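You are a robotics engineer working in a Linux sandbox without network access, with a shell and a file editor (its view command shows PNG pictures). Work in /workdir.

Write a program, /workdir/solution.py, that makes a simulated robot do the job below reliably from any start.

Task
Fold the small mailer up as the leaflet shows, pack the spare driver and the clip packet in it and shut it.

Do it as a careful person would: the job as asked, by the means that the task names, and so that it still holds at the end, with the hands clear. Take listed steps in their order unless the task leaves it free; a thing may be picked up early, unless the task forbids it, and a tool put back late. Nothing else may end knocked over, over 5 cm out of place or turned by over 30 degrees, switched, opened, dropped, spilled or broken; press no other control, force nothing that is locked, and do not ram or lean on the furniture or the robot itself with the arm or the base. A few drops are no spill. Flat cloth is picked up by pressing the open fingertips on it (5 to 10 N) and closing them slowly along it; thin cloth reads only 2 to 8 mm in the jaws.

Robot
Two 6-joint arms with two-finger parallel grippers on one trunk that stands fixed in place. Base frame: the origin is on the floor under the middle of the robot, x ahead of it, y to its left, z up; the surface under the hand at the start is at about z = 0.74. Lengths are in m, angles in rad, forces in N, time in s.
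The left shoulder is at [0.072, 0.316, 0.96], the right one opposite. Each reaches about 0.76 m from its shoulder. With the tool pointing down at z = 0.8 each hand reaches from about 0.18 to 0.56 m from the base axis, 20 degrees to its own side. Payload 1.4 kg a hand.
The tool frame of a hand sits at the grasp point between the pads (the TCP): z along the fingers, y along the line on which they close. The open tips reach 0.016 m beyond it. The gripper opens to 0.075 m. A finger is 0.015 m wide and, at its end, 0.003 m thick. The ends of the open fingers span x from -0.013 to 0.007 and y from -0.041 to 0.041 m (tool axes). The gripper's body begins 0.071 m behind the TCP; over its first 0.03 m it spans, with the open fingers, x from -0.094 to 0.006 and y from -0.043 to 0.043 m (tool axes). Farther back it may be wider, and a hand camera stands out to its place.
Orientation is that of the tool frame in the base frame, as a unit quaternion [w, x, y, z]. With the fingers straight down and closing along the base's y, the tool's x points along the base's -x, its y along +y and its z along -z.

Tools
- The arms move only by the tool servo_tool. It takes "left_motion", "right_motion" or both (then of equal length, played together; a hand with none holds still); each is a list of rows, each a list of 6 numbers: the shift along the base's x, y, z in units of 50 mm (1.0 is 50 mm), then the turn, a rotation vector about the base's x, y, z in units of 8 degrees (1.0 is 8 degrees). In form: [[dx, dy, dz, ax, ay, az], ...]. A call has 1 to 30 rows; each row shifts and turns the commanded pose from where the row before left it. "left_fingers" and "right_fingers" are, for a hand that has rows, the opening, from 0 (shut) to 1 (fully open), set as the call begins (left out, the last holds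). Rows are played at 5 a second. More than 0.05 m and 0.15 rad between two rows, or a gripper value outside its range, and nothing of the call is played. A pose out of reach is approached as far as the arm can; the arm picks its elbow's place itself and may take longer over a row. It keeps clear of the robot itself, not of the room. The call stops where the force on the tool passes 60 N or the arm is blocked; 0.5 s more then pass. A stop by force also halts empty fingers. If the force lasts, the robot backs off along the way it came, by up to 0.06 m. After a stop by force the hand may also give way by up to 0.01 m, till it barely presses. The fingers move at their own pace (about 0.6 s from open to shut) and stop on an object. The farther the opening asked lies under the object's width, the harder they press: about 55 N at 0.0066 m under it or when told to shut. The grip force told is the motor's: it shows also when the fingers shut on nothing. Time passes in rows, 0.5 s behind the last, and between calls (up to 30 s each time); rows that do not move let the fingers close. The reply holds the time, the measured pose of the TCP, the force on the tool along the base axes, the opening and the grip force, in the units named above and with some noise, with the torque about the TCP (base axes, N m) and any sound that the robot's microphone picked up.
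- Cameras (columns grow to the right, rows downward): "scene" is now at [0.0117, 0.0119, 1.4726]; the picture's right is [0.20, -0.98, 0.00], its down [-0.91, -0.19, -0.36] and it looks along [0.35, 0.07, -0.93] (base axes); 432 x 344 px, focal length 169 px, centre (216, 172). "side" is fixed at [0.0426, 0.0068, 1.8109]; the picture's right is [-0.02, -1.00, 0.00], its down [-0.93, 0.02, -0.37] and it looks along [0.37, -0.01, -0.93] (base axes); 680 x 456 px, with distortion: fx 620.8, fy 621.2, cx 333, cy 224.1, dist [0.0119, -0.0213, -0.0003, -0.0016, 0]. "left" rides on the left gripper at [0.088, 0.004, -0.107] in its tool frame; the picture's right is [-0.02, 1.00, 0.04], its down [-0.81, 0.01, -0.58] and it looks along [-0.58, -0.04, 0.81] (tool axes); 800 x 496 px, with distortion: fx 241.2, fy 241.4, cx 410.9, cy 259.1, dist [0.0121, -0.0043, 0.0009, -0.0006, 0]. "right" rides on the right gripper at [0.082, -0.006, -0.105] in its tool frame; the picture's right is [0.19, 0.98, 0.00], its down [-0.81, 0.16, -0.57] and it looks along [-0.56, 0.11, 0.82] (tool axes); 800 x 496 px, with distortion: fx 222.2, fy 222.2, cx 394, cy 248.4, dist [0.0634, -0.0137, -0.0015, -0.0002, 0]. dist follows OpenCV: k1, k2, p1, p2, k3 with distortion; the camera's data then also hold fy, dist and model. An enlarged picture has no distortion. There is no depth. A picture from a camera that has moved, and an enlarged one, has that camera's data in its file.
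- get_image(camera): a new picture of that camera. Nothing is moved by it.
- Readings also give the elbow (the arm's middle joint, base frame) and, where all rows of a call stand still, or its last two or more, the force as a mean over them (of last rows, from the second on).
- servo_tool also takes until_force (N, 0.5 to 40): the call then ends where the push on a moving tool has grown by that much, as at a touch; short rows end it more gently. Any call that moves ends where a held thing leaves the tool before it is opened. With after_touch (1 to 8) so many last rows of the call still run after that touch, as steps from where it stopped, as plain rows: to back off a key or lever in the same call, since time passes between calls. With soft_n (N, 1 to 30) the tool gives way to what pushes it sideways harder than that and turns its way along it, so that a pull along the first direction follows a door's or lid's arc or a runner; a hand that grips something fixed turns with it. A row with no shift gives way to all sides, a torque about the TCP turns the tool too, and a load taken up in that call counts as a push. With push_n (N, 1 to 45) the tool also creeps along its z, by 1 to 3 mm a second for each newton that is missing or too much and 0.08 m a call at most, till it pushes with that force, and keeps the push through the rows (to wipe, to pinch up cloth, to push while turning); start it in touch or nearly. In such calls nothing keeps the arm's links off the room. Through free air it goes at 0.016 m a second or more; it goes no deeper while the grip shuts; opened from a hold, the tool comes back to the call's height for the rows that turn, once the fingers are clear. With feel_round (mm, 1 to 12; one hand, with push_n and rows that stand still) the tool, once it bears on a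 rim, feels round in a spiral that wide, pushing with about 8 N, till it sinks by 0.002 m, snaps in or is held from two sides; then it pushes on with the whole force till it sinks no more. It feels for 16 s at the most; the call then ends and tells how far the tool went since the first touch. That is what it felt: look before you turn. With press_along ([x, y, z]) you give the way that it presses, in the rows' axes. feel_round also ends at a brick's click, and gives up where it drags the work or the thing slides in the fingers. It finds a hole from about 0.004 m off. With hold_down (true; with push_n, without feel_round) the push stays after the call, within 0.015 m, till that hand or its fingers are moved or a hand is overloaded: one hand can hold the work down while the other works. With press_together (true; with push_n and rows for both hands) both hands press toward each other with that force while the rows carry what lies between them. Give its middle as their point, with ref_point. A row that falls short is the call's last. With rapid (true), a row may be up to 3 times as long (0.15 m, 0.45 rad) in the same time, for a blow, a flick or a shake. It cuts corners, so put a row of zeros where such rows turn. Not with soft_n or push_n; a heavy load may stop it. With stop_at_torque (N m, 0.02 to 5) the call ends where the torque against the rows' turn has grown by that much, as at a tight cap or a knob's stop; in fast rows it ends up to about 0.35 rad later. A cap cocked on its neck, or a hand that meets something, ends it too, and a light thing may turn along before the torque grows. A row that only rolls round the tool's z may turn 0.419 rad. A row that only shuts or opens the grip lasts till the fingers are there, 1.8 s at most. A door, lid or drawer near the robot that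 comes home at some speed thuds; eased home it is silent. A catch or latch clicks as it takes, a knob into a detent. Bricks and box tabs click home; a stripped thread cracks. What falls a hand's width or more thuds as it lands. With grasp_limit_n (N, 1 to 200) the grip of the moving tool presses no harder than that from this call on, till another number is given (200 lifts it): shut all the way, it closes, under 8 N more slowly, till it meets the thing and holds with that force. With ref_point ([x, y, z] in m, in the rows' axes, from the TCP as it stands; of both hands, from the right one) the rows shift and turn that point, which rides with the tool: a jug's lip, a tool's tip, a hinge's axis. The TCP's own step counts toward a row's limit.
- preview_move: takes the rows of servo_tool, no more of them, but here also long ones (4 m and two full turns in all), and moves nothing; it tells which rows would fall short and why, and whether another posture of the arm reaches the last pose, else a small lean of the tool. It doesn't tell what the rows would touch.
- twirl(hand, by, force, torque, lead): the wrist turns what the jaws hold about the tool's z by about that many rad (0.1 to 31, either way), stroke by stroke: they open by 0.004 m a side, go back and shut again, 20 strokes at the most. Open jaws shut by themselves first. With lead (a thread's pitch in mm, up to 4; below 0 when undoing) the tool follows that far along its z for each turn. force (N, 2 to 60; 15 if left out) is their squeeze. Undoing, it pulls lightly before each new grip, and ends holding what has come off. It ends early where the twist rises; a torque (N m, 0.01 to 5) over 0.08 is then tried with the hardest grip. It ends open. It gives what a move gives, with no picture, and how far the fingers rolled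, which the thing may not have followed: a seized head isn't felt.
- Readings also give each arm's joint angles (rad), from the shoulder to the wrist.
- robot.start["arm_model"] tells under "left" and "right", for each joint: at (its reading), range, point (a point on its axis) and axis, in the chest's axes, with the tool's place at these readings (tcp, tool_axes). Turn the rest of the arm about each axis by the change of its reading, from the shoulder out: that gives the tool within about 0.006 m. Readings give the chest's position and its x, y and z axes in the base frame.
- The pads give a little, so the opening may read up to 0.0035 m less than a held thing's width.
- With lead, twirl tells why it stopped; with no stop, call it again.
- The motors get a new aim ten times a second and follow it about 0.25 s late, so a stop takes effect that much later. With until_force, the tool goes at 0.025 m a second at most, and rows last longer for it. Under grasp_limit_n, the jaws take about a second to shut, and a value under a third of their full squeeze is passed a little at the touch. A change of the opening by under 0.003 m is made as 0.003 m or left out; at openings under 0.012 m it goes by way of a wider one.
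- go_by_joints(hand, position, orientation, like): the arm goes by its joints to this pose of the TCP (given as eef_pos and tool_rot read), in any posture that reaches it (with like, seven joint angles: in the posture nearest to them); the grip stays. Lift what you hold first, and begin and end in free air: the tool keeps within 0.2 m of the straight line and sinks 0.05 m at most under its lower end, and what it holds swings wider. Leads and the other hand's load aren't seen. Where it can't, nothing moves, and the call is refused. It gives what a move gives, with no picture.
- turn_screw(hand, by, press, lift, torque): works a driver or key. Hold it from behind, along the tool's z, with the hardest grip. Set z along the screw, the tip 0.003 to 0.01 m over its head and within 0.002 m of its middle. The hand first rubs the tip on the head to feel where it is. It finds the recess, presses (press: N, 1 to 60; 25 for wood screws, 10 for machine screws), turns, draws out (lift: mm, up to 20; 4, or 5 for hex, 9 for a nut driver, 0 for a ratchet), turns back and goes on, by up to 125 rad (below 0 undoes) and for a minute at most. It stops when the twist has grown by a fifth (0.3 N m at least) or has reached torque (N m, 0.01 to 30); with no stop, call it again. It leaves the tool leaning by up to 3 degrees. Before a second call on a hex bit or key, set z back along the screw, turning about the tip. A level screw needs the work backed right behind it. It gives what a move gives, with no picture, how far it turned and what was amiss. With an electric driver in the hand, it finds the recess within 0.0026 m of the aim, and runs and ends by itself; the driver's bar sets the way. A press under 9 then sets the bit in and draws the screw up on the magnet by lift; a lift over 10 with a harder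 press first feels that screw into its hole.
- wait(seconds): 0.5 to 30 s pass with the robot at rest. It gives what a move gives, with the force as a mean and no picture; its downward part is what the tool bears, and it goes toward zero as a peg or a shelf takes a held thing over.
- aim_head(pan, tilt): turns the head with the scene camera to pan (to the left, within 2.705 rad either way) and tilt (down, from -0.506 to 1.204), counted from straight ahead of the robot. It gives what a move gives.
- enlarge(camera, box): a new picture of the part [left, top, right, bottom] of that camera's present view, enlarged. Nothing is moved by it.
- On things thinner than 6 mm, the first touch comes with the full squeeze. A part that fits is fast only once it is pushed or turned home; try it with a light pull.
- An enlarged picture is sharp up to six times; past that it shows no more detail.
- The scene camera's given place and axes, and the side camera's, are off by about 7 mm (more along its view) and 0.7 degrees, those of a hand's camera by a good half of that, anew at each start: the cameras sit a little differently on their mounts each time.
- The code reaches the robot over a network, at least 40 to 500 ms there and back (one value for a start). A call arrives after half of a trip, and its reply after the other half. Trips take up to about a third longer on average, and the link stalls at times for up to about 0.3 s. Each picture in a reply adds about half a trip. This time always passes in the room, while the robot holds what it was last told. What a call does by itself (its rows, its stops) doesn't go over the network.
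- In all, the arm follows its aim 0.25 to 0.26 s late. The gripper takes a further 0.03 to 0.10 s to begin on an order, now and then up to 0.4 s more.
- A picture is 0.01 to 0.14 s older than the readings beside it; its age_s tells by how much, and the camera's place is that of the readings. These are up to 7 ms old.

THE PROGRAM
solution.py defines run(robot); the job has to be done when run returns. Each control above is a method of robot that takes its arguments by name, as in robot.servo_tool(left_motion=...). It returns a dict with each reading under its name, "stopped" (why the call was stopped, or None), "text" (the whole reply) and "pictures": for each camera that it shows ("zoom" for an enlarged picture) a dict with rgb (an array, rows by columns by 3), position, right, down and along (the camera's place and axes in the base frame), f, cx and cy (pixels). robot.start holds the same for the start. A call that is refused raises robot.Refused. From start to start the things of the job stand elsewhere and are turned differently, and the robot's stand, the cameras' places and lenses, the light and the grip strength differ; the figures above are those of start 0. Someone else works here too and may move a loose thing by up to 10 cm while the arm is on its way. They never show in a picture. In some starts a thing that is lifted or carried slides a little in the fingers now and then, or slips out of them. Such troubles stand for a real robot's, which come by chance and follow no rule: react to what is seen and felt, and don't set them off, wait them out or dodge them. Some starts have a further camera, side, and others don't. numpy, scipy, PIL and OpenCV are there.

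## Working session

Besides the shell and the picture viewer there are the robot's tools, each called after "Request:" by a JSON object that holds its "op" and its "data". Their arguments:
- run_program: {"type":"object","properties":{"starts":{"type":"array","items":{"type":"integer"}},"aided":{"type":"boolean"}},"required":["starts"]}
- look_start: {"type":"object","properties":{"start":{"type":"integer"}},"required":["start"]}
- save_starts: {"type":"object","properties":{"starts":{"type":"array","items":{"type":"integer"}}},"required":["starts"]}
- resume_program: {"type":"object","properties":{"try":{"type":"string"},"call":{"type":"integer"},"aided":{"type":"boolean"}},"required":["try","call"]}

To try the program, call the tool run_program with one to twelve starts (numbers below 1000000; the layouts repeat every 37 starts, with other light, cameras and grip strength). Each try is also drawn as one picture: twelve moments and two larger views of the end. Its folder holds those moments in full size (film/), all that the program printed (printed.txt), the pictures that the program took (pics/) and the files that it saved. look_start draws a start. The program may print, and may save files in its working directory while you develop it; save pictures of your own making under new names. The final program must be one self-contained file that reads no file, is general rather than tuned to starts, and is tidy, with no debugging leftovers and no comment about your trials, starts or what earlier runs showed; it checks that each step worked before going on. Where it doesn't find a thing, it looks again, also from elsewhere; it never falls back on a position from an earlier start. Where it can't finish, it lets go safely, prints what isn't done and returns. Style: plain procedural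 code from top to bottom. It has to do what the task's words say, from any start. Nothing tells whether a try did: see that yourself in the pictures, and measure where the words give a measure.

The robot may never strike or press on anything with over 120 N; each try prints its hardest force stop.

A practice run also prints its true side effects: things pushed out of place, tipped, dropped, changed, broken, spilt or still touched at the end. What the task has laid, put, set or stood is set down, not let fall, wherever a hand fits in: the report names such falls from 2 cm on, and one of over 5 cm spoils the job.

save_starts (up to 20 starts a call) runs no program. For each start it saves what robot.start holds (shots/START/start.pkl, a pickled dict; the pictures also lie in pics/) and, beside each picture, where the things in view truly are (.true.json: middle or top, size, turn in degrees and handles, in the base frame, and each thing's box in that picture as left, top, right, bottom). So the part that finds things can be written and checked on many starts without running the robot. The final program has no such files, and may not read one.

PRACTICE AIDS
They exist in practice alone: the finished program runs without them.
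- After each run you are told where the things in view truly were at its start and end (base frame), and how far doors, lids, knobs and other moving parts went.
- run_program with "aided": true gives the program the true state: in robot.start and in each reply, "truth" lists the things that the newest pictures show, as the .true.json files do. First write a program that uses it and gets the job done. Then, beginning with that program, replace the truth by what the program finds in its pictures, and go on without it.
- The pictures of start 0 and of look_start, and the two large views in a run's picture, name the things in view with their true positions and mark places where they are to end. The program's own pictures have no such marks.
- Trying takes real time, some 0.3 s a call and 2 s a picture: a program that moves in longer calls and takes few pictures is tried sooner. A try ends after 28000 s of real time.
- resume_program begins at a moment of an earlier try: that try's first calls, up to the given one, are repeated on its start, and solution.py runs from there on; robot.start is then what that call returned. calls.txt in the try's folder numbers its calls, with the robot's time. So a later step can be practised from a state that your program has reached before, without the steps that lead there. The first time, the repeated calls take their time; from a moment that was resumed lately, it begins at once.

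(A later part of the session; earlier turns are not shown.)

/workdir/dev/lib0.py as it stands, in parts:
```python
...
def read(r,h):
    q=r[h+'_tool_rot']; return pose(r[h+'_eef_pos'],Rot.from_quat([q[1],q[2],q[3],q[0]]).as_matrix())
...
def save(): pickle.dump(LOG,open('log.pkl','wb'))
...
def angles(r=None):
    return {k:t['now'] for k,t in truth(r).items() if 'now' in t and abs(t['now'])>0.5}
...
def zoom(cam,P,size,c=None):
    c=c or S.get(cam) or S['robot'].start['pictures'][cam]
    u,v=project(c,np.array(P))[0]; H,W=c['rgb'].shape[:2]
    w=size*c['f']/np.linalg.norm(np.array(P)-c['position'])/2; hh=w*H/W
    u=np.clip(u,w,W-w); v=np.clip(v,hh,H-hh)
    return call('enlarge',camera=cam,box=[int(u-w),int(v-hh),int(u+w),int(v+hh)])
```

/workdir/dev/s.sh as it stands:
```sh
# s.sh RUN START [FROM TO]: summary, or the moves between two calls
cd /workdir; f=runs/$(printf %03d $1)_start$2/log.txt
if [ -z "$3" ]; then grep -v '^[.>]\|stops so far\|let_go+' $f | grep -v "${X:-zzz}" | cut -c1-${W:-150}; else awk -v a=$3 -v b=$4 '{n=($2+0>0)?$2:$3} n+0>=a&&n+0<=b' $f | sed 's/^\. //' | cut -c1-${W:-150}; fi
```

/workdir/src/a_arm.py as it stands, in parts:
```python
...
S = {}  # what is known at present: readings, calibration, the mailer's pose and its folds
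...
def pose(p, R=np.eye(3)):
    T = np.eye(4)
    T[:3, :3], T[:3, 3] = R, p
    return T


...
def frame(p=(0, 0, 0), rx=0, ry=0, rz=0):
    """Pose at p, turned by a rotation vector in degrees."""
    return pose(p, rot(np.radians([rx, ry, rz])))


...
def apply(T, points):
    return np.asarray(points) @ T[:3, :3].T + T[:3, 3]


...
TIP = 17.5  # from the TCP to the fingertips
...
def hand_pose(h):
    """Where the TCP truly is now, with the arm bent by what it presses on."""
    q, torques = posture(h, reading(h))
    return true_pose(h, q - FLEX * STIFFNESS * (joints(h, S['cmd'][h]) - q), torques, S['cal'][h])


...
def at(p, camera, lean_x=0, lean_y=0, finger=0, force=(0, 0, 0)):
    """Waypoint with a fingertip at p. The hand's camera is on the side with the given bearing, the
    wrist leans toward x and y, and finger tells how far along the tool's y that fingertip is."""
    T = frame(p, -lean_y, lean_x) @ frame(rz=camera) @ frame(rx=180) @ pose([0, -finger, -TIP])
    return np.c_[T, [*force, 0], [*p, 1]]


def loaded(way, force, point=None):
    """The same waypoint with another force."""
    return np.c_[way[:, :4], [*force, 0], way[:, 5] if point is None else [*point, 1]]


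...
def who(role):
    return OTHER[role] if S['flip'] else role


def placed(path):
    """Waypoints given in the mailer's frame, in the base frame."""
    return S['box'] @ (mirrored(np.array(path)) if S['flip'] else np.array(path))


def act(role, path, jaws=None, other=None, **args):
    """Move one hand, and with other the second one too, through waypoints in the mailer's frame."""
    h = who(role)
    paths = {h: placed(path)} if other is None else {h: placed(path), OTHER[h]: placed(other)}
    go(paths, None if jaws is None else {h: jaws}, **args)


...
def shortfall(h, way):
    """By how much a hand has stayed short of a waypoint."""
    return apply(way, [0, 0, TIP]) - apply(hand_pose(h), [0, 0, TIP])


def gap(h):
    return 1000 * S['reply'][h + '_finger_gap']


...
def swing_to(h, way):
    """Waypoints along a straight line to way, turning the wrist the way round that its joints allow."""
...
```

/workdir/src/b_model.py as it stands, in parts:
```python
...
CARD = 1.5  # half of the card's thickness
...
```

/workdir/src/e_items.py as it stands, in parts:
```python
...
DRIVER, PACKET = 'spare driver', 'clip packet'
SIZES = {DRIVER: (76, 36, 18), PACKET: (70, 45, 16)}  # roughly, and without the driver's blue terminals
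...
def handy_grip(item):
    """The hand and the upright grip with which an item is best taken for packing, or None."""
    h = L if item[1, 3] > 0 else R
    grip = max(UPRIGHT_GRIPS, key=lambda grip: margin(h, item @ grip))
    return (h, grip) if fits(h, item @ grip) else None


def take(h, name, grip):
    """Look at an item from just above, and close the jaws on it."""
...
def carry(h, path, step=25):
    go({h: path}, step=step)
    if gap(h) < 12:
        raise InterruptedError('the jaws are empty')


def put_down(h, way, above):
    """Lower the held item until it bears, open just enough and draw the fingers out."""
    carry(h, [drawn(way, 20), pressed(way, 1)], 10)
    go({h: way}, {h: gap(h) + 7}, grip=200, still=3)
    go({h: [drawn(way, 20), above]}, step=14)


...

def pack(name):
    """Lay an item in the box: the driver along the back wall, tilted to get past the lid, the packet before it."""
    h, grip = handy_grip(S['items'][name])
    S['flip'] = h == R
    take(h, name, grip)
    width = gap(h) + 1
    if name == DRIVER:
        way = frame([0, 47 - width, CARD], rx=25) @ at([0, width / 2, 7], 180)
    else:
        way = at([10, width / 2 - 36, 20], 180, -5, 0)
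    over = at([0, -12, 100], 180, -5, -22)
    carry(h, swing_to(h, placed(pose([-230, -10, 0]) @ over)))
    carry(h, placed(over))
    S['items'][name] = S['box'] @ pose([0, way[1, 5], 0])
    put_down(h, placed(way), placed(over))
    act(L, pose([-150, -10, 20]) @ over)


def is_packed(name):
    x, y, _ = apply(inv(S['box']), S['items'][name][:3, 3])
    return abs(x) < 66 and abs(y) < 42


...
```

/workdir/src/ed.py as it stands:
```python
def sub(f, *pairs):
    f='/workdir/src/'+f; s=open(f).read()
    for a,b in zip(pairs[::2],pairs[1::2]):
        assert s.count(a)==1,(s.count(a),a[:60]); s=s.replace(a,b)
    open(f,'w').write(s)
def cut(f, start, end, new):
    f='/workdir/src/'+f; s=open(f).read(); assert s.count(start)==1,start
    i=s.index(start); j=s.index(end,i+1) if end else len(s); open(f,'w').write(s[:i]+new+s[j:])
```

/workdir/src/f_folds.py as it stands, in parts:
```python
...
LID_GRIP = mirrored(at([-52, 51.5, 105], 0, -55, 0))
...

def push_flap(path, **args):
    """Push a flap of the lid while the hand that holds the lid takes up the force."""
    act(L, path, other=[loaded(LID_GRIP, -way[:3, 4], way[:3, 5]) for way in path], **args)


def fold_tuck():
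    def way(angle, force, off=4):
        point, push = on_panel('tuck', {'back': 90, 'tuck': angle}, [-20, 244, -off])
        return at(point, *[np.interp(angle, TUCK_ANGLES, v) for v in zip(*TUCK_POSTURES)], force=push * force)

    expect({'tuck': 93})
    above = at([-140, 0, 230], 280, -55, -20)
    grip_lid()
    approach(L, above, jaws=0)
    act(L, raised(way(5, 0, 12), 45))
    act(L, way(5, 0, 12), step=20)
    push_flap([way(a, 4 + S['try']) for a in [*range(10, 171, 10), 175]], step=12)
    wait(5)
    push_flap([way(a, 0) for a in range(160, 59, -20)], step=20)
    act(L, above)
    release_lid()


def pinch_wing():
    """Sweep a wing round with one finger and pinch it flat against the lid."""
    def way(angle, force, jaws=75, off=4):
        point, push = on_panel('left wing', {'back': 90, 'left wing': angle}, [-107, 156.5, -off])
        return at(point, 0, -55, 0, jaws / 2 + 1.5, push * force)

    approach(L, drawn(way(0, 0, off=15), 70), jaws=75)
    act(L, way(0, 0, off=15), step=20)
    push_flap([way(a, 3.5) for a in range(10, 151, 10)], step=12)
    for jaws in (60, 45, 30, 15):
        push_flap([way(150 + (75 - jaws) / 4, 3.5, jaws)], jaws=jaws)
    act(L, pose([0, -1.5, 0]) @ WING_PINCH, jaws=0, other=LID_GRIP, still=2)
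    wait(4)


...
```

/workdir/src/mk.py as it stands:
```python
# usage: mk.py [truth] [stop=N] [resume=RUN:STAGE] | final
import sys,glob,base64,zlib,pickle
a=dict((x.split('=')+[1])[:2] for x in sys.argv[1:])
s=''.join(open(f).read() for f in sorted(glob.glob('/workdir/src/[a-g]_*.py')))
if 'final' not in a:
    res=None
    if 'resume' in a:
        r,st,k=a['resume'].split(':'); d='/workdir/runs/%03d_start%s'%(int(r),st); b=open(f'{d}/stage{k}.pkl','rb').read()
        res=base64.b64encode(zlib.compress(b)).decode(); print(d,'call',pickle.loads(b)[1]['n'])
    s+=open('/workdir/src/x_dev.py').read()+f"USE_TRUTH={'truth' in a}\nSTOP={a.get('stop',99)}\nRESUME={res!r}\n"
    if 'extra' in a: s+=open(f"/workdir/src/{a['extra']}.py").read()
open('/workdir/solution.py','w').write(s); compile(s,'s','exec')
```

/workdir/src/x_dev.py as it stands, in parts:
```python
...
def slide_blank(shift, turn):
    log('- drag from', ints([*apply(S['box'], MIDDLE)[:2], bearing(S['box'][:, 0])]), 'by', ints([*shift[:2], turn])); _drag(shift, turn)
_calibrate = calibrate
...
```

```bash
cd /workdir && W=140 bash dev/s.sh 75 25 510 518;  W=140 bash dev/s.sh 75 25 527 534; ls runs/075_start25/pics/*zoom.png | tr '\n' ' ' | sed 's/runs.075_start25.pics.//g'; cat > /tmp/a.py <<'EOF'
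from PIL import Image; import glob,numpy as np
f=sorted(glob.glob('/workdir/runs/075_start25/pics/*zoom.png'))
Image.fromarray(np.hstack([np.array(Image.open(f[i]).convert('RGB').resize((500,400))) for i in (4,-2,-1)])).save('/workdir/v/a.png')
EOF
python3 /tmp/a.py
```

```text
510 take+12 l(-472 -60 3)e(-1 -0 -0)F(-0 0 0)g44.6
511 take+13 l(-471 -62 29)e(-0 -2 -4)F(0 0 -1)g44.6
512 pack+11 l(-233 -23 96)e(-3 -1 -4)F(2 2 -1)g44.6
513 pack+12 l(-2 -13 97)e(-2 -1 -3)F(-4 -5 -1)g44.6
514 put_down+2 l(15 -7 32)e(5 6 12)F(-3 -4 3)g44.6 lid=-2
515 put_down+3 l(16 -5 32)e(6 8 12)F(-1 -2 1)g51.6
516 put_down+4 l(0 -12 97)e(0 0 -3)F(3 3 1)g51.6 tuck=20
517 pack+15 l(-150 -21 117)e(0 1 -3)F(1 0 0)g51.6
518 stand_by+3 l(-337 -143 166)e(0 -0 -4)F(-0 -0 -0)g74.6 r(343 -112 170)e(1 -1 -0)F(-0 -2 1)g74.9
527 grip_lid+5 r(53 54 108)e(1 2 3)F(0 -1 1)g2.2 box(-0 2 -0 1) lid=-0
528 grip_lid+7 r(56 55 107)e(4 4 2)F(1 -2 1)g2.2 box(2 4 -0 0)
529 approach+3 l(-142 -3 228)e(-2 -3 -2)F(-0 -1 -2)g0.0 box(2 4 -0 0)
530 fold_tuck+9 l(-22 59 238)e(-2 -1 -0)F(-2 -4 -0)g0.0 box(2 4 -0 0)
531 fold_tuck+10 l(-22 61 196)e(-2 1 3)F(1 2 1)g0.0 box(2 4 -0 0)
532 fold_tuck+11 l(-24 73 166)e(-4 29 43)F(-2 -2 3)g0.0 r(-19 42 126)e(1 -3 3)F(1 -0 1)g2.2 tuck=55 lid=2
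534 fold_tuck+13 l(-22 32 183)e(-2 9 4)F(0 -1 0)g0.0 r(-18 18 180)e(2 -5 2)F(0 -2 -0)g2.2 tuck=39
542_zoom.png 557_zoom.png 561_zoom.png 563_zoom.png 577_zoom.png 581_zoom.png 598_zoom.png 617_zoom.png 652_zoom.png 670_zoom.png 
```

View /workdir/v/a.png

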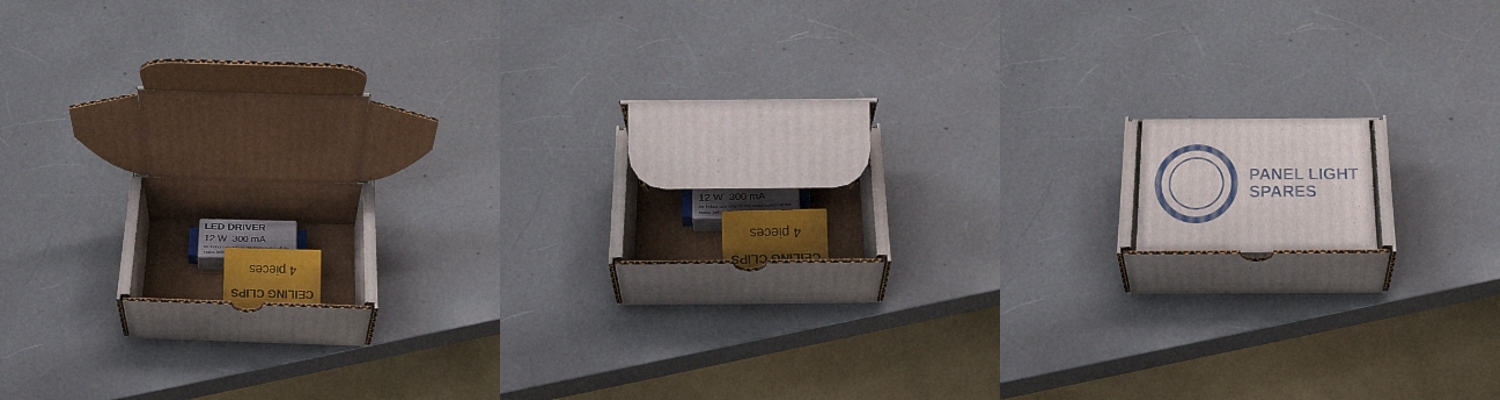

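```bash
cd /workdir && W=140 bash dev/s.sh 73 25 294 327 | grep fold_ear+
```

```text
295 fold_ear+10 l(-112 -98 13)e(-2 -0 1)F(-2 -1 1)g0.0
296 fold_ear+11 l(-66 -26 15)e(-3 -1 1)F(-1 -0 1)g0.0 Lfe=136
297 fold_ear+12 l(-60 -31 14)e(-1 -3 1)F(-0 3 -1)g0.0 Lfe=153 front=87
299 fold_ear+14 l(-161 1 42)e(-1 1 2)F(1 -0 -1)g0.0 Lfe=89
300 fold_ear+10 l(-111 95 8)e(-1 -3 -4)F(-0 4 -1)g0.0
301 fold_ear+11 l(-64 28 17)e(-1 4 3)F(-1 -2 3)g0.0 Lbe=132
302 fold_ear+12 l(-63 37 15)e(-7 5 2)F(-3 -3 1)g0.0 Lwing=-8 Lbe=150
304 fold_ear+14 l(-161 0 39)e(-1 0 -1)F(-1 2 -2)g0.0 Lbe=88
317 fold_ear+10 r(111 -98 13)e(1 -0 1)F(3 -2 2)g0.0
318 fold_ear+11 r(65 -26 15)e(2 -1 1)F(1 1 3)g0.0 Rfe=138
319 fold_ear+12 r(60 -32 14)e(-0 -4 0)F(1 0 1)g0.0 Rfe=155
321 fold_ear+14 r(161 -0 41)e(1 -0 1)F(-1 -1 1)g0.0 Rfe=91
322 fold_ear+10 r(111 100 16)e(1 2 4)F(0 3 -1)g0.0
323 fold_ear+11 r(64 22 12)e(0 -2 -2)F(2 -1 1)g0.0 back=61 Rbe=119
324 fold_ear+12 r(58 29 13)e(2 -3 -1)F(1 -3 0)g0.0 back=54 Rbe=132
326 fold_ear+14 r(160 -1 39)e(-0 -1 -1)F(1 3 -2)g0.0 back=73 Rbe=76
```

```bash
cd /workdir && cat > /tmp/e.py <<'EOF'
exec(open('/workdir/src/ed.py').read())
cut('e_items.py','def pack(','def is_packed','''def pack(name):
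    """Lay an item along the back of the box, the packet on the driver. The hand tilts to get past the lid."""
    h, grip = handy_grip(S['items'][name])
    S['flip'] = h == R
    take(h, name, grip)
    half = (gap(h) + 1) / 2
    height, tilt = (CARD, 23) if name == DRIVER else (SIZES[DRIVER][2], 16)
    way = frame([0, 22 - half, height], rx=tilt) @ at([0, half, 7], 180)
    over = at([0, -12, 100], 180, -5, -22)
    carry(h, swing_to(h, placed(pose([-230, -10, 0]) @ over)))
    carry(h, placed(over))
    S['items'][name] = S['box'] @ pose([0, 22, 0])
    put_down(h, pose(shortfall(h, placed(over)) * [1, 1, 0]) @ placed(way), placed(over))
    act(L, pose([-150, -10, 20]) @ over)


''')
cut('f_folds.py','def push_flap','def fold_tuck','''def push_flap(path, **args):
    """Push a flap of the lid while the hand that holds the lid takes up the force."""
    act(L, path, other=[loaded(LID_GRIP, -way[:3, 4], way[:3, 5]) for way in path], **args)


def sweep_flap(way, angles, force):
    """Push a flap through these angles, the harder the more the fingertip lags. Returns the force at the end."""
    for first in range(0, len(angles), 3):
        path = [way(angle, force) for angle in angles[first:first + 3]]
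        push_flap(path, step=12)
        lag = shortfall(who(L), placed(path[-1])) @ placed(path[-1])[:3, 4] / force
        force = np.clip(force + .15 * (lag - 2), 3, 9)
    return force


''')
sub('f_folds.py',"    push_flap([way(a, 4 + S['try']) for a in [*range(10, 171, 10), 175]], step=12)","    sweep_flap(way, [*range(10, 171, 10), 172 + 3 * S['try']], 4.5 + S['try'])",
'''    push_flap([way(a, 3.5) for a in range(10, 151, 10)], step=12)''',"    force = sweep_flap(way, range(10, 151, 10), 3.5)",'(75 - jaws) / 4, 3.5, jaws)','(75 - jaws) / 4, force, jaws)')
sub('a_arm.py','''    """By how much a hand has stayed short of a waypoint."""
    return apply(way, [0, 0, TIP]) - apply(hand_pose(h), [0, 0, TIP])''','''    """By how much the fingertip has stayed short of a waypoint."""
    return way[:3, 5] - apply(hand_pose(h) @ inv(way[:, :4]), way[:3, 5])''')
EOF
python3 /tmp/e.py
python3 src/mk.py truth && python3 src/t_dry.py 300 0 | cut -c1-150 | tail -22
```

```text
<lambda> carry_mailer+8 {'HIT left left wing': -25, 'HIT left lid': -25, 'HIT left tuck': -25}
roll_side lock_side+5 {'ARMS': 0}
roll_side lock_side+12 {'ARMS': -8}
roll_side lock_side+12 {'ARMS': -8}
roll_side lock_side+12 {'ARMS': -5}
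roll_side lock_side+5 {'ARMS': 0}
roll_side lock_side+12 {'ARMS': -8}
roll_side lock_side+12 {'ARMS': -8}
roll_side lock_side+12 {'ARMS': -5}
340 (np.float64(327.0310879784515), np.float64(51.0), 'raise_side') (np.float64(291.9766076771758), np.float64(122.72340970588482), 'fold_back_wall')
```

Request:
{"op": "run_program", "data": {"starts": [1,2,7,22,36], "aided": true}}

```text
start 1: the program ran to its end; ended at 506 s after 266 calls; force stops 0; side effects: none; picture: runs/076_start1/film.png
truly, at the start (base frame, m): small mailer middle [0.487, -0.094, 0.75], turned 32.0 degrees; spare driver middle [0.335, 0.222, 0.758], turned 110.0 degrees; small mailer inside top [0.485, -0.091, 0.751], turned 32.0 degrees; clip packet middle [0.334, -0.402, 0.756], turned -163.0 degrees; small mailer left lid wing middle [0.32, -0.009, 0.75], turned to 0.0 degrees (shut 90.0, open 0.0); small mailer left inner wall middle [0.332, -0.189, 0.75], turned to -0.0 degrees (shut 90.0, open 0.0); small mailer tuck flap middle [0.364, 0.106, 0.75], turned to -0.0 degrees (shut 90.0, open 0.0); small mailer left back ear middle [0.354, -0.083, 0.75], turned to 0.0 degrees (shut 90.0, open 0.0); small mailer lid middle [0.404, 0.042, 0.75], turned to -0.0 degrees (shut 90.0, open 0.0); small mailer left wall top middle [0.359, -0.173, 0.75], turned to -0.0 degrees (shut 90.0, open 0.0); small mailer left outer wall middle [0.387, -0.156, 0.75], turned to -0.0 degrees (shut 90.0, open 0.0); small mailer back wall middle [0.445, -0.025, 0.75], turned to -0.0 degrees (shut 90.0, open 0.0); small mailer left front ear middle [0.437, -0.218, 0.75], turned to -0.0 degrees (shut 90.0, open 0.0); small mailer right lid wing middle [0.487, 0.093, 0.75], turned to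 0.0 degrees (shut 90.0, open 0.0); small mailer right back ear middle [0.537, 0.029, 0.75], turned to 0.0 degrees (shut 90.0, open 0.0); small mailer front wall middle [0.529, -0.163, 0.75], turned to 0.0 degrees (shut 90.0, open 0.0)
truly, at the end (base frame, m): small mailer middle [0.356, -0.199, 0.75], turned 11.0 degrees; spare driver middle [0.333, 0.37, 0.758], turned 91.0 degrees; small mailer inside top [0.355, -0.195, 0.751], turned 11.0 degrees; clip packet middle [0.334, -0.402, 0.756], turned -163.0 degrees; small mailer tuck flap middle [0.345, -0.14, 0.932], turned to 19.4 degrees (shut 90.0, open 0.0); small mailer left lid wing middle [0.248, -0.157, 0.858], turned to 0.4 degrees (shut 90.0, open 0.0); small mailer lid middle [0.344, -0.138, 0.858], turned to -0.1 degrees (shut 90.0, open 0.0); small mailer left front ear middle [0.264, -0.295, 0.757], turned to 1.2 degrees (shut 90.0, open 0.0); small mailer front wall middle [0.37, -0.277, 0.757], turned to 14.7 degrees (shut 90.0, open 0.0); small mailer right lid wing middle [0.441, -0.12, 0.858], turned to 0.0 degrees (shut 90.0, open 0.0); small mailer left outer wall middle [0.24, -0.22, 0.75], turned to 0.4 degrees (shut 90.0, open 0.0); small mailer back wall middle [0.346, -0.146, 0.779], turned to 84.8 degrees (shut 90.0, open 0.0); small mailer left wall top middle [0.208, -0.226, 0.751], turned to 1.1 degrees (shut 90.0, open 0.0); small mailer right front ear middle [0.476, -0.256, 0.757], turned to 0.4 degrees (shut 90.0, open 0.0); small mailer left back ear middle [0.242, -0.151, 0.776], turned to -37.9 degrees (shut 90.0, open 0.0); small mailer left inner wall middle [0.178, -0.232, 0.752], turned to 1.0 degrees (shut 90.0, open 0.0)
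truly, parts that move: small mailer left lid wing turns from 90 (shut) to 0 (open) degrees: 0 at the start, 0 to 0.4 on the way, 0.4 at the end; small mailer left inner wall turns from 90 (shut) to 0 (open) degrees: -0 at the start, -0 to 1 on the way, 1 at the end; small mailer tuck flap turns from 90 (shut) to 0 (open) degrees: -0 at the start, -0 to 41 on the way, 19.4 at the end; small mailer left back ear turns from 90 (shut) to 0 (open) degrees: 0 at the start, -71.3 to 0 on the way, -37.9 at the end; small mailer lid turns from 90 (shut) to 0 (open) degrees: -0 at the start, -6 to 9.4 on the way, -0.1 at the end; small mailer left wall top turns from 90 (shut) to 0 (open) degrees: -0 at the start, -0 to 1.1 on the way, 1.1 at the end; small mailer left outer wall turns from 90 (shut) to 0 (open) degrees: -0 at the start, -0 to 3.7 on the way, 0.4 at the end; small mailer back wall turns from 90 (shut) to 0 (open) degrees: -0 at the start, -0 to 160.4 on the way, 84.8 at the end
The mailer is not folded, packed and shut: the front wall doesn't stay up.

start 2: the program ran to its end; ended at 470 s after 316 calls; force stops 0; side effects: none; picture: runs/076_start2/film.png
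truly, at the start (base frame, m): small mailer middle [0.415, -0.206, 0.749], turned -147.0 degrees; spare driver middle [0.423, -0.486, 0.757], turned -98.0 degrees; small mailer inside top [0.417, -0.21, 0.75], turned -147.0 degrees; clip packet middle [0.427, 0.168, 0.755], turned -52.0 degrees; small mailer right back ear middle [0.368, -0.332, 0.749], turned to 0.0 degrees (shut 90.0, open 0.0); small mailer right lid wing middle [0.42, -0.394, 0.749], turned to 0.0 degrees (shut 90.0, open 0.0); small mailer right inner wall middle [0.263, -0.306, 0.749], turned to -0.0 degrees (shut 90.0, open 0.0); small mailer right wall top middle [0.289, -0.289, 0.749], turned to -0.0 degrees (shut 90.0, open 0.0); small mailer right outer wall middle [0.316, -0.271, 0.749], turned to -0.0 degrees (shut 90.0, open 0.0); small mailer front wall middle [0.37, -0.139, 0.749], turned to 0.0 degrees (shut 90.0, open 0.0); small mailer back wall middle [0.459, -0.274, 0.749], turned to -0.0 degrees (shut 90.0, open 0.0); small mailer lid middle [0.502, -0.34, 0.749], turned to -0.0 degrees (shut 90.0, open 0.0); small mailer right front ear middle [0.281, -0.199, 0.749], turned to -0.0 degrees (shut 90.0, open 0.0); small mailer left front ear middle [0.461, -0.081, 0.749], turned to -0.0 degrees (shut 90.0, open 0.0); small mailer tuck flap middle [0.543, -0.402, 0.749], turned to -0.0 degrees (shut 90.0, open 0.0); small mailer left lid wing middle [0.584, -0.286, 0.749], turned to 0.0 degrees (shut 90.0, open 0.0)
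truly, at the end (base frame, m): small mailer middle [0.381, 0.145, 0.749], turned 179.0 degrees; spare driver middle [0.422, -0.486, 0.757], turned -97.0 degrees; small mailer inside top [0.381, 0.141, 0.75], turned 179.0 degrees; clip packet middle [0.372, 0.368, 0.755], turned -90.0 degrees; small mailer tuck flap middle [0.379, 0.08, 0.93], turned to 17.8 degrees (shut 90.0, open 0.0); small mailer right front ear middle [0.275, 0.226, 0.756], turned to 1.3 degrees (shut 90.0, open 0.0); small mailer front wall middle [0.383, 0.225, 0.756], turned to 14.1 degrees (shut 90.0, open 0.0); small mailer right lid wing middle [0.281, 0.083, 0.856], turned to 0.2 degrees (shut 90.0, open 0.0); small mailer lid middle [0.379, 0.08, 0.856], turned to 0.8 degrees (shut 90.0, open 0.0); small mailer right outer wall middle [0.263, 0.148, 0.749], turned to 0.6 degrees (shut 90.0, open 0.0); small mailer left front ear middle [0.49, 0.221, 0.756], turned to 0.4 degrees (shut 90.0, open 0.0); small mailer right wall top middle [0.231, 0.149, 0.749], turned to -0.0 degrees (shut 90.0, open 0.0); small mailer left lid wing middle [0.477, 0.078, 0.856], turned to 0.0 degrees (shut 90.0, open 0.0); small mailer right inner wall middle [0.2, 0.15, 0.75], turned to -0.0 degrees (shut 90.0, open 0.0); small mailer back wall middle [0.379, 0.09, 0.778], turned to 82.5 degrees (shut 90.0, open 0.0); small mailer right back ear middle [0.273, 0.086, 0.775], turned to -17.1 degrees (shut 90.0, open 0.0)
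truly, parts that move: small mailer right back ear turns from 90 (shut) to 0 (open) degrees: 0 at the start, -37.9 to 0 on the way, -17.1 at the end; small mailer right lid wing turns from 90 (shut) to 0 (open) degrees: 0 at the start, 0 to 0.2 on the way, 0.2 at the end; small mailer right inner wall turns from 90 (shut) to 0 (open) degrees: -0 at the start, -0 to -0 on the way, -0 at the end; small mailer right wall top turns from 90 (shut) to 0 (open) degrees: -0 at the start, -0 to -0 on the way, -0 at the end; small mailer right outer wall turns from 90 (shut) to 0 (open) degrees: -0 at the start, -0 to 0.7 on the way, 0.6 at the end; small mailer front wall turns from 90 (shut) to 0 (open) degrees: 0 at the start, -0.7 to 34.7 on the way, 14.1 at the end; small mailer back wall turns from 90 (shut) to 0 (open) degrees: -0 at the start, -0 to 151.5 on the way, 82.5 at the end; small mailer lid turns from 90 (shut) to 0 (open) degrees: -0 at the start, -0 to 9.4 on the way, 0.8 at the end
The mailer is not folded, packed and shut: the front wall doesn't stay up.

start 7: the program ran to its end; ended at 151 s after 93 calls; force stops 0; side effects: none; picture: runs/076_start7/film.png
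truly, at the start (base frame, m): small mailer middle [0.49, -0.122, 0.75], turned -44.0 degrees; spare driver middle [0.542, 0.173, 0.758], turned 103.0 degrees; small mailer inside top [0.493, -0.119, 0.751], turned -44.0 degrees; clip packet middle [0.635, -0.465, 0.757], turned 70.0 degrees; small mailer right front ear middle [0.512, -0.253, 0.75], turned to -0.0 degrees (shut 90.0, open 0.0); small mailer front wall middle [0.434, -0.179, 0.75], turned to 0.0 degrees (shut 90.0, open 0.0)
truly, at the end (base frame, m): small mailer middle [0.49, -0.122, 0.75], turned -44.0 degrees; spare driver middle [0.529, 0.369, 0.758], turned 90.0 degrees; small mailer inside top [0.493, -0.119, 0.751], turned -44.0 degrees; clip packet middle [0.687, -0.484, 0.757], turned 71.0 degrees
truly, parts that move: small mailer right front ear turns from 90 (shut) to 0 (open) degrees: -0 at the start, -0 to -0 on the way, -0 at the end; small mailer front wall turns from 90 (shut) to 0 (open) degrees: 0 at the start, 0 to 0 on the way, 0 at the end; small mailer left front ear turns from 90 (shut) to 0 (open) degrees: -0 at the start, -0 to -0 on the way, -0 at the end; small mailer right outer wall turns from 90 (shut) to 0 (open) degrees: -0 at the start, -0 to -0 on the way, -0 at the end; small mailer right wall top turns from 90 (shut) to 0 (open) degrees: -0 at the start, -0 to -0 on the way, -0 at the end; small mailer right inner wall turns from 90 (shut) to 0 (open) degrees: -0 at the start, -0 to -0 on the way, -0 at the end; small mailer left outer wall turns from 90 (shut) to 0 (open) degrees: -0 at the start, -0 to -0 on the way, -0 at the end; small mailer left wall top turns from 90 (shut) to 0 (open) degrees: -0 at the start, -0 to -0 on the way, -0 at the end
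The mailer is not folded, packed and shut: the clip packet is out of reach.

start 22: the program ran to its end; ended at 451 s after 298 calls; force stops 0; side effects: none; picture: runs/076_start22/film.png
truly, at the start (base frame, m): small mailer middle [0.309, 0.252, 0.735], turned -129.0 degrees; spare driver middle [0.242, 0.45, 0.742], turned -38.0 degrees; small mailer inside top [0.312, 0.25, 0.736], turned -129.0 degrees; clip packet middle [0.574, -0.064, 0.74], turned 6.0 degrees; small mailer front wall middle [0.247, 0.303, 0.735], turned to 0.0 degrees (shut 90.0, open 0.0); small mailer left front ear middle [0.315, 0.385, 0.735], turned to -0.0 degrees (shut 90.0, open 0.0); small mailer right front ear middle [0.18, 0.218, 0.735], turned to -0.0 degrees (shut 90.0, open 0.0); small mailer left outer wall middle [0.383, 0.344, 0.735], turned to -0.0 degrees (shut 90.0, open 0.0); small mailer right outer wall middle [0.235, 0.161, 0.735], turned to -0.0 degrees (shut 90.0, open 0.0); small mailer left wall top middle [0.403, 0.369, 0.735], turned to -0.0 degrees (shut 90.0, open 0.0); small mailer back wall middle [0.372, 0.202, 0.735], turned to -0.0 degrees (shut 90.0, open 0.0); small mailer right wall top middle [0.215, 0.136, 0.735], turned to -0.0 degrees (shut 90.0, open 0.0); small mailer left back ear middle [0.438, 0.286, 0.735], turned to 0.0 degrees (shut 90.0, open 0.0); small mailer left inner wall middle [0.423, 0.393, 0.735], turned to -0.0 degrees (shut 90.0, open 0.0); small mailer right back ear middle [0.303, 0.119, 0.735], turned to 0.0 degrees (shut 90.0, open 0.0); small mailer right inner wall middle [0.195, 0.111, 0.735], turned to -0.0 degrees (shut 90.0, open 0.0)
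truly, at the end (base frame, m): small mailer middle [0.355, 0.202, 0.735], turned 166.0 degrees; spare driver middle [0.242, 0.45, 0.742], turned -38.0 degrees; small mailer inside top [0.354, 0.198, 0.736], turned 166.0 degrees; clip packet middle [0.521, -0.377, 0.74], turned 30.0 degrees; small mailer tuck flap middle [0.34, 0.143, 0.917], turned to 15.4 degrees (shut 90.0, open 0.0); small mailer right lid wing middle [0.245, 0.167, 0.842], turned to 0.2 degrees (shut 90.0, open 0.0); small mailer lid middle [0.34, 0.143, 0.842], turned to -0.3 degrees (shut 90.0, open 0.0); small mailer right front ear middle [0.269, 0.304, 0.742], turned to 1.3 degrees (shut 90.0, open 0.0); small mailer front wall middle [0.374, 0.279, 0.742], turned to 15.3 degrees (shut 90.0, open 0.0); small mailer left lid wing middle [0.435, 0.119, 0.842], turned to 0.0 degrees (shut 90.0, open 0.0); small mailer right outer wall middle [0.241, 0.231, 0.735], turned to 0.4 degrees (shut 90.0, open 0.0); small mailer back wall middle [0.341, 0.15, 0.764], turned to 84.9 degrees (shut 90.0, open 0.0); small mailer right wall top middle [0.209, 0.239, 0.735], turned to 1.0 degrees (shut 90.0, open 0.0); small mailer right back ear middle [0.237, 0.165, 0.761], turned to -28.4 degrees (shut 90.0, open 0.0); small mailer left front ear middle [0.478, 0.252, 0.742], turned to 0.3 degrees (shut 90.0, open 0.0); small mailer right inner wall middle [0.179, 0.246, 0.736], turned to 1.1 degrees (shut 90.0, open 0.0)
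truly, parts that move: small mailer front wall turns from 90 (shut) to 0 (open) degrees: 0 at the start, -0.5 to 36.6 on the way, 15.3 at the end; small mailer left front ear turns from 90 (shut) to 0 (open) degrees: -0 at the start, -0 to 0.3 on the way, 0.3 at the end; small mailer right front ear turns from 90 (shut) to 0 (open) degrees: -0 at the start, -0 to 2.7 on the way, 1.3 at the end; small mailer left outer wall turns from 90 (shut) to 0 (open) degrees: -0 at the start, -0 to 0.4 on the way, 0.1 at the end; small mailer right outer wall turns from 90 (shut) to 0 (open) degrees: -0 at the start, -0 to 6.2 on the way, 0.4 at the end; small mailer left wall top turns from 90 (shut) to 0 (open) degrees: -0 at the start, -0 to 0.1 on the way, 0.1 at the end; small mailer back wall turns from 90 (shut) to 0 (open) degrees: -0 at the start, -0 to 157.1 on the way, 84.9 at the end; small mailer right wall top turns from 90 (shut) to 0 (open) degrees: -0 at the start, -0 to 1 on the way, 1 at the end
The mailer is not folded, packed and shut: the front wall doesn't stay up.

start 36: the program ran to its end; ended at 165 s after 100 calls; force stops 0; side effects: none; picture: runs/076_start36/film.png
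truly, at the start (base frame, m): small mailer middle [0.525, 0.038, 0.743], turned 127.0 degrees; spare driver middle [0.521, 0.315, 0.75], turned -170.0 degrees; small mailer inside top [0.521, 0.036, 0.745], turned 127.0 degrees; clip packet middle [0.635, -0.21, 0.75], turned 171.0 degrees; small mailer right lid wing middle [0.338, 0.02, 0.743], turned to 0.0 degrees (shut 90.0, open 0.0); small mailer right back ear middle [0.397, 0.076, 0.743], turned to 0.0 degrees (shut 90.0, open 0.0); small mailer right inner wall middle [0.415, 0.183, 0.743], turned to 0.0 degrees (shut 90.0, open 0.0); small mailer right wall top middle [0.434, 0.158, 0.743], turned to -0.0 degrees (shut 90.0, open 0.0); small mailer right outer wall middle [0.454, 0.132, 0.743], turned to -0.0 degrees (shut 90.0, open 0.0); small mailer lid middle [0.398, -0.058, 0.743], turned to -0.0 degrees (shut 90.0, open 0.0); small mailer tuck flap middle [0.338, -0.103, 0.743], turned to -0.0 degrees (shut 90.0, open 0.0); small mailer back wall middle [0.46, -0.01, 0.743], turned to -0.0 degrees (shut 90.0, open 0.0); small mailer right front ear middle [0.523, 0.172, 0.743], turned to -0.0 degrees (shut 90.0, open 0.0); small mailer left lid wing middle [0.457, -0.136, 0.743], turned to 0.0 degrees (shut 90.0, open 0.0); small mailer front wall middle [0.589, 0.087, 0.743], turned to 0.0 degrees (shut 90.0, open 0.0); small mailer left back ear middle [0.527, -0.095, 0.743], turned to 0.0 degrees (shut 90.0, open 0.0)
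truly, at the end (base frame, m): small mailer middle [0.498, 0.057, 0.744], turned 158.0 degrees; spare driver middle [0.521, 0.377, 0.75], turned -119.0 degrees; small mailer inside top [0.496, 0.053, 0.745], turned 158.0 degrees; clip packet middle [0.527, -0.369, 0.75], turned 91.0 degrees; small mailer tuck flap middle [0.41, -0.161, 0.744], turned to 0.0 degrees (shut 90.0, open 0.0); small mailer right front ear middle [0.428, 0.171, 0.744], turned to -0.1 degrees (shut 90.0, open 0.0); small mailer right inner wall middle [0.33, 0.125, 0.744], turned to 0.0 degrees (shut 90.0, open 0.0); small mailer right wall top middle [0.359, 0.113, 0.744], turned to 0.1 degrees (shut 90.0, open 0.0); small mailer right outer wall middle [0.389, 0.101, 0.744], turned to 0.0 degrees (shut 90.0, open 0.0); small mailer lid middle [0.438, -0.091, 0.744], turned to 0.0 degrees (shut 90.0, open 0.0); small mailer right lid wing middle [0.347, -0.054, 0.744], turned to -0.0 degrees (shut 90.0, open 0.0); small mailer left lid wing middle [0.529, -0.128, 0.744], turned to 0.0 degrees (shut 90.0, open 0.0); small mailer front wall middle [0.528, 0.131, 0.744], turned to 0.0 degrees (shut 90.0, open 0.0); small mailer right back ear middle [0.369, 0.024, 0.744], turned to 0.0 degrees (shut 90.0, open 0.0); small mailer back wall middle [0.468, -0.018, 0.743], turned to 0.0 degrees (shut 90.0, open 0.0)
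truly, parts that move: small mailer right lid wing turns from 90 (shut) to 0 (open) degrees: 0 at the start, 0 to 0 on the way, -0 at the end; small mailer right back ear turns from 90 (shut) to 0 (open) degrees: 0 at the start, 0 to 0 on the way, 0 at the end; small mailer right inner wall turns from 90 (shut) to 0 (open) degrees: 0 at the start, 0 to 0 on the way, 0 at the end; small mailer right wall top turns from 90 (shut) to 0 (open) degrees: -0 at the start, -0 to 0.1 on the way, 0.1 at the end; small mailer right outer wall turns from 90 (shut) to 0 (open) degrees: -0 at the start, -0.1 to -0 on the way, 0 at the end; small mailer lid turns from 90 (shut) to 0 (open) degrees: -0 at the start, -0 to -0 on the way, 0 at the end; small mailer tuck flap turns from 90 (shut) to 0 (open) degrees: -0 at the start, -0 to -0 on the way, 0 at the end; small mailer back wall turns from 90 (shut) to 0 (open) degrees: -0 at the start, -0 to 0.1 on the way, 0 at the end
The mailer is not folded, packed and shut: the flat mailer is out of reach.
```

```bash
cd /workdir && grep -A22 "> [0-9]* fold_back_wall" runs/076_start1/log.txt | head -22 | grep -v "approach\|+10\|hold_down+3" | cut -c3-120; echo; grep -h "drag" runs/076_start{1,2,22,36}/log.txt | sed 's/- drag from//' | tr '\n' ' '; echo; grep "slide_blank+1[5-9]\|slide_blank+2" runs/076_start36/log.txt | head -9 | cut -c20-130; grep "item.*packet right" -A4 runs/076_start7/log.txt | head -5 | cut -c1-100
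```

```text
175 fold_back_wall  
178 hold_down+4 r(57 -93 3)e(2 -3 1)F(-1 -1 3)g0.0
179 hold_down+5 r(59 -94 2)e(4 -4 0)F(1 -1 22)g0.0
182 fold_back_wall+11 l(39 8 42)e(-1 -4 6)F(-2 2 4)g0.0 back=135
183 overfold+7 l(39 6 41)e(-1 -5 5)F(-1 3 6)g0.0 Lbe=-4 back=138 Rbe=-4
184 overfold+7 l(40 5 40)e(-0 -5 5)F(-1 4 7)g0.0 Lbe=-8 back=140 Rbe=-8
185 overfold+7 l(40 3 38)e(-0 -6 5)F(-2 5 8)g0.0 Lbe=-13 back=143 Rbe=-13
186 overfold+7 l(40 2 37)e(0 -6 6)F(-1 5 10)g0.0 Lbe=-18 back=145 Rbe=-18
187 overfold+7 l(40 -0 35)e(0 -7 5)F(-1 6 13)g0.0 Lbe=-25 back=148 Rbe=-25
188 overfold+7 l(40 -1 34)e(0 -7 6)F(-0 6 13)g0.0 Lbe=-31 back=150 Rbe=-31
189 overfold+7 l(41 -3 32)e(1 -7 5)F(-2 7 16)g0.0 Lbe=-40 back=152 Rbe=-40
191 overfold+9 l(38 106 71)e(-2 -0 -3)F(1 0 -0)g6.0 Lbe=-38 back=96 Rbe=-38
192 ease_off+2 r(59 -92 6)e(4 -2 4)F(4 -2 3)g5.8
193 ease_off+3 r(52 -115 26)e(-3 -0 -3)F(-3 2 1)g6.0 box(-8 -23 1 7)
194 ease_off+4 r(53 -166 60)e(-2 -1 -3)F(-1 1 -1)g6.0 box(-7 -75 1 15) Louter=4
195 fold_back_wall+14 l(18 198 118)e(-2 -2 -2)F(-2 -0 -1)g6.0 box(-8 -76 2 15)
196 stand_by+3 l(-74 402 169)e(0 -2 -1)F(2 -1 -1)g75.0 r(-70 -278 170)e(0 -2 0)F(3 0 -0)g74.6 box(-46 -135 11 0) Loute
199 fold_back_wall moved(-46 -135 11) back=92 Lbe=-38 Rbe=-38

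 (462 -56 31) by (-35 56 0)  (422 8 32) by (4 -8 -32)  (429 12 23) by (-19 -32 -23)  (426 -13 6) by (-16 -7 -6)  (444 -250 -147) by (4 130 0)  (444 -110 -146) by (7 110 0)  (447 5 -146) by (5 -5 -34)  (481 12 -151) by (-30 -12 -29)  (475 21 -154) by (-23 -21 -26)  (468 28 -157) by (-17 -28 -23)  (445 -3 -175) by (-35 23 -5)  (346 221 -129) by (42 -123 0)  (386 99 -130) by (36 -99 0)  (423 -0 -131) by (-1 0 -49)  (427 -46 -155) by (-5 46 -25)  (433 -6 -173) by (-23 26 -7)  (403 21 178) by (7 -1 2)  (480 3 127) by (-0 -3 52)  (477 9 147) by (3 -9 33)  (475 6 157) by (-24 14 23) 
 l(139 -59 2)e(25 -11 -0)F(5 2 7)g0.0 r(-129 59 2)e(-15 11 0)F(-1 5 6)g0.0 box(9 -7 1 0)
 l(132 -55 4)e(11 -16 2)F(1 -3 2)g0.0 r(-129 52 2)e(-15 12 0)F(-2 1 2)g0.0 box(7 -3 1 0)
 l(135 -34 6)e(0 -10 4)F(-1 -2 1)g0.0 r(-126 33 4)e(-8 4 2)F(0 2 2)g0.0 box(10 -2 8 0)
 l(145 -22 6)e(-5 -6 4)F(-1 -1 0)g0.0 r(-125 27 3)e(-3 2 1)F(-0 3 3)g0.0 box(16 -1 12 0)
 l(154 -12 6)e(-8 -4 4)F(-2 -1 1)g0.0 r(-126 21 2)e(0 3 0)F(2 4 3)g0.0 box(19 -1 14 0)
 l(162 -2 6)e(-8 -5 4)F(0 -0 0)g0.0 r(-126 13 2)e(2 5 -0)F(1 6 4)g0.0 box(22 -2 17 0)
 l(167 10 6)e(-7 -5 4)F(-1 -0 1)g0.0 r(-124 1 2)e(2 4 0)F(2 5 4)g0.0 box(25 -4 20 0)
 l(167 12 6)e(-6 -6 4)F(1 -2 2)g0.0 r(-124 0 2)e(3 5 -0)F(2 7 4)g0.0 box(25 -4 21 0)
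 l(168 13 6)e(-4 -6 4)F(1 -1 1)g0.0 r(-125 -1 3)e(2 5 1)F(-1 -3 2)g0.0 box(25 -4 21 0)
- item 51 clip packet right (630 -464 70) err(-5 1 -0 0)
. 52 take+9 r(347 -140 35)e(0 2 2)F(-2 -1 -0)g75.0 box(9 7 0 0)
. 53 take+11 r(348 -142 12)e(2 2 6)F(0 1 -0)g75.0 box(9 7 0 0)
. 54 take+12 r(349 -141 11)e(2 3 5)F(-1 -0 0)g0.0 box(9 7 0 0)
. 55 take+13 r(344 -143 30)e(-3 0 -6)F(-6 -3 0)g0.0 box(9 7 0 0)
```

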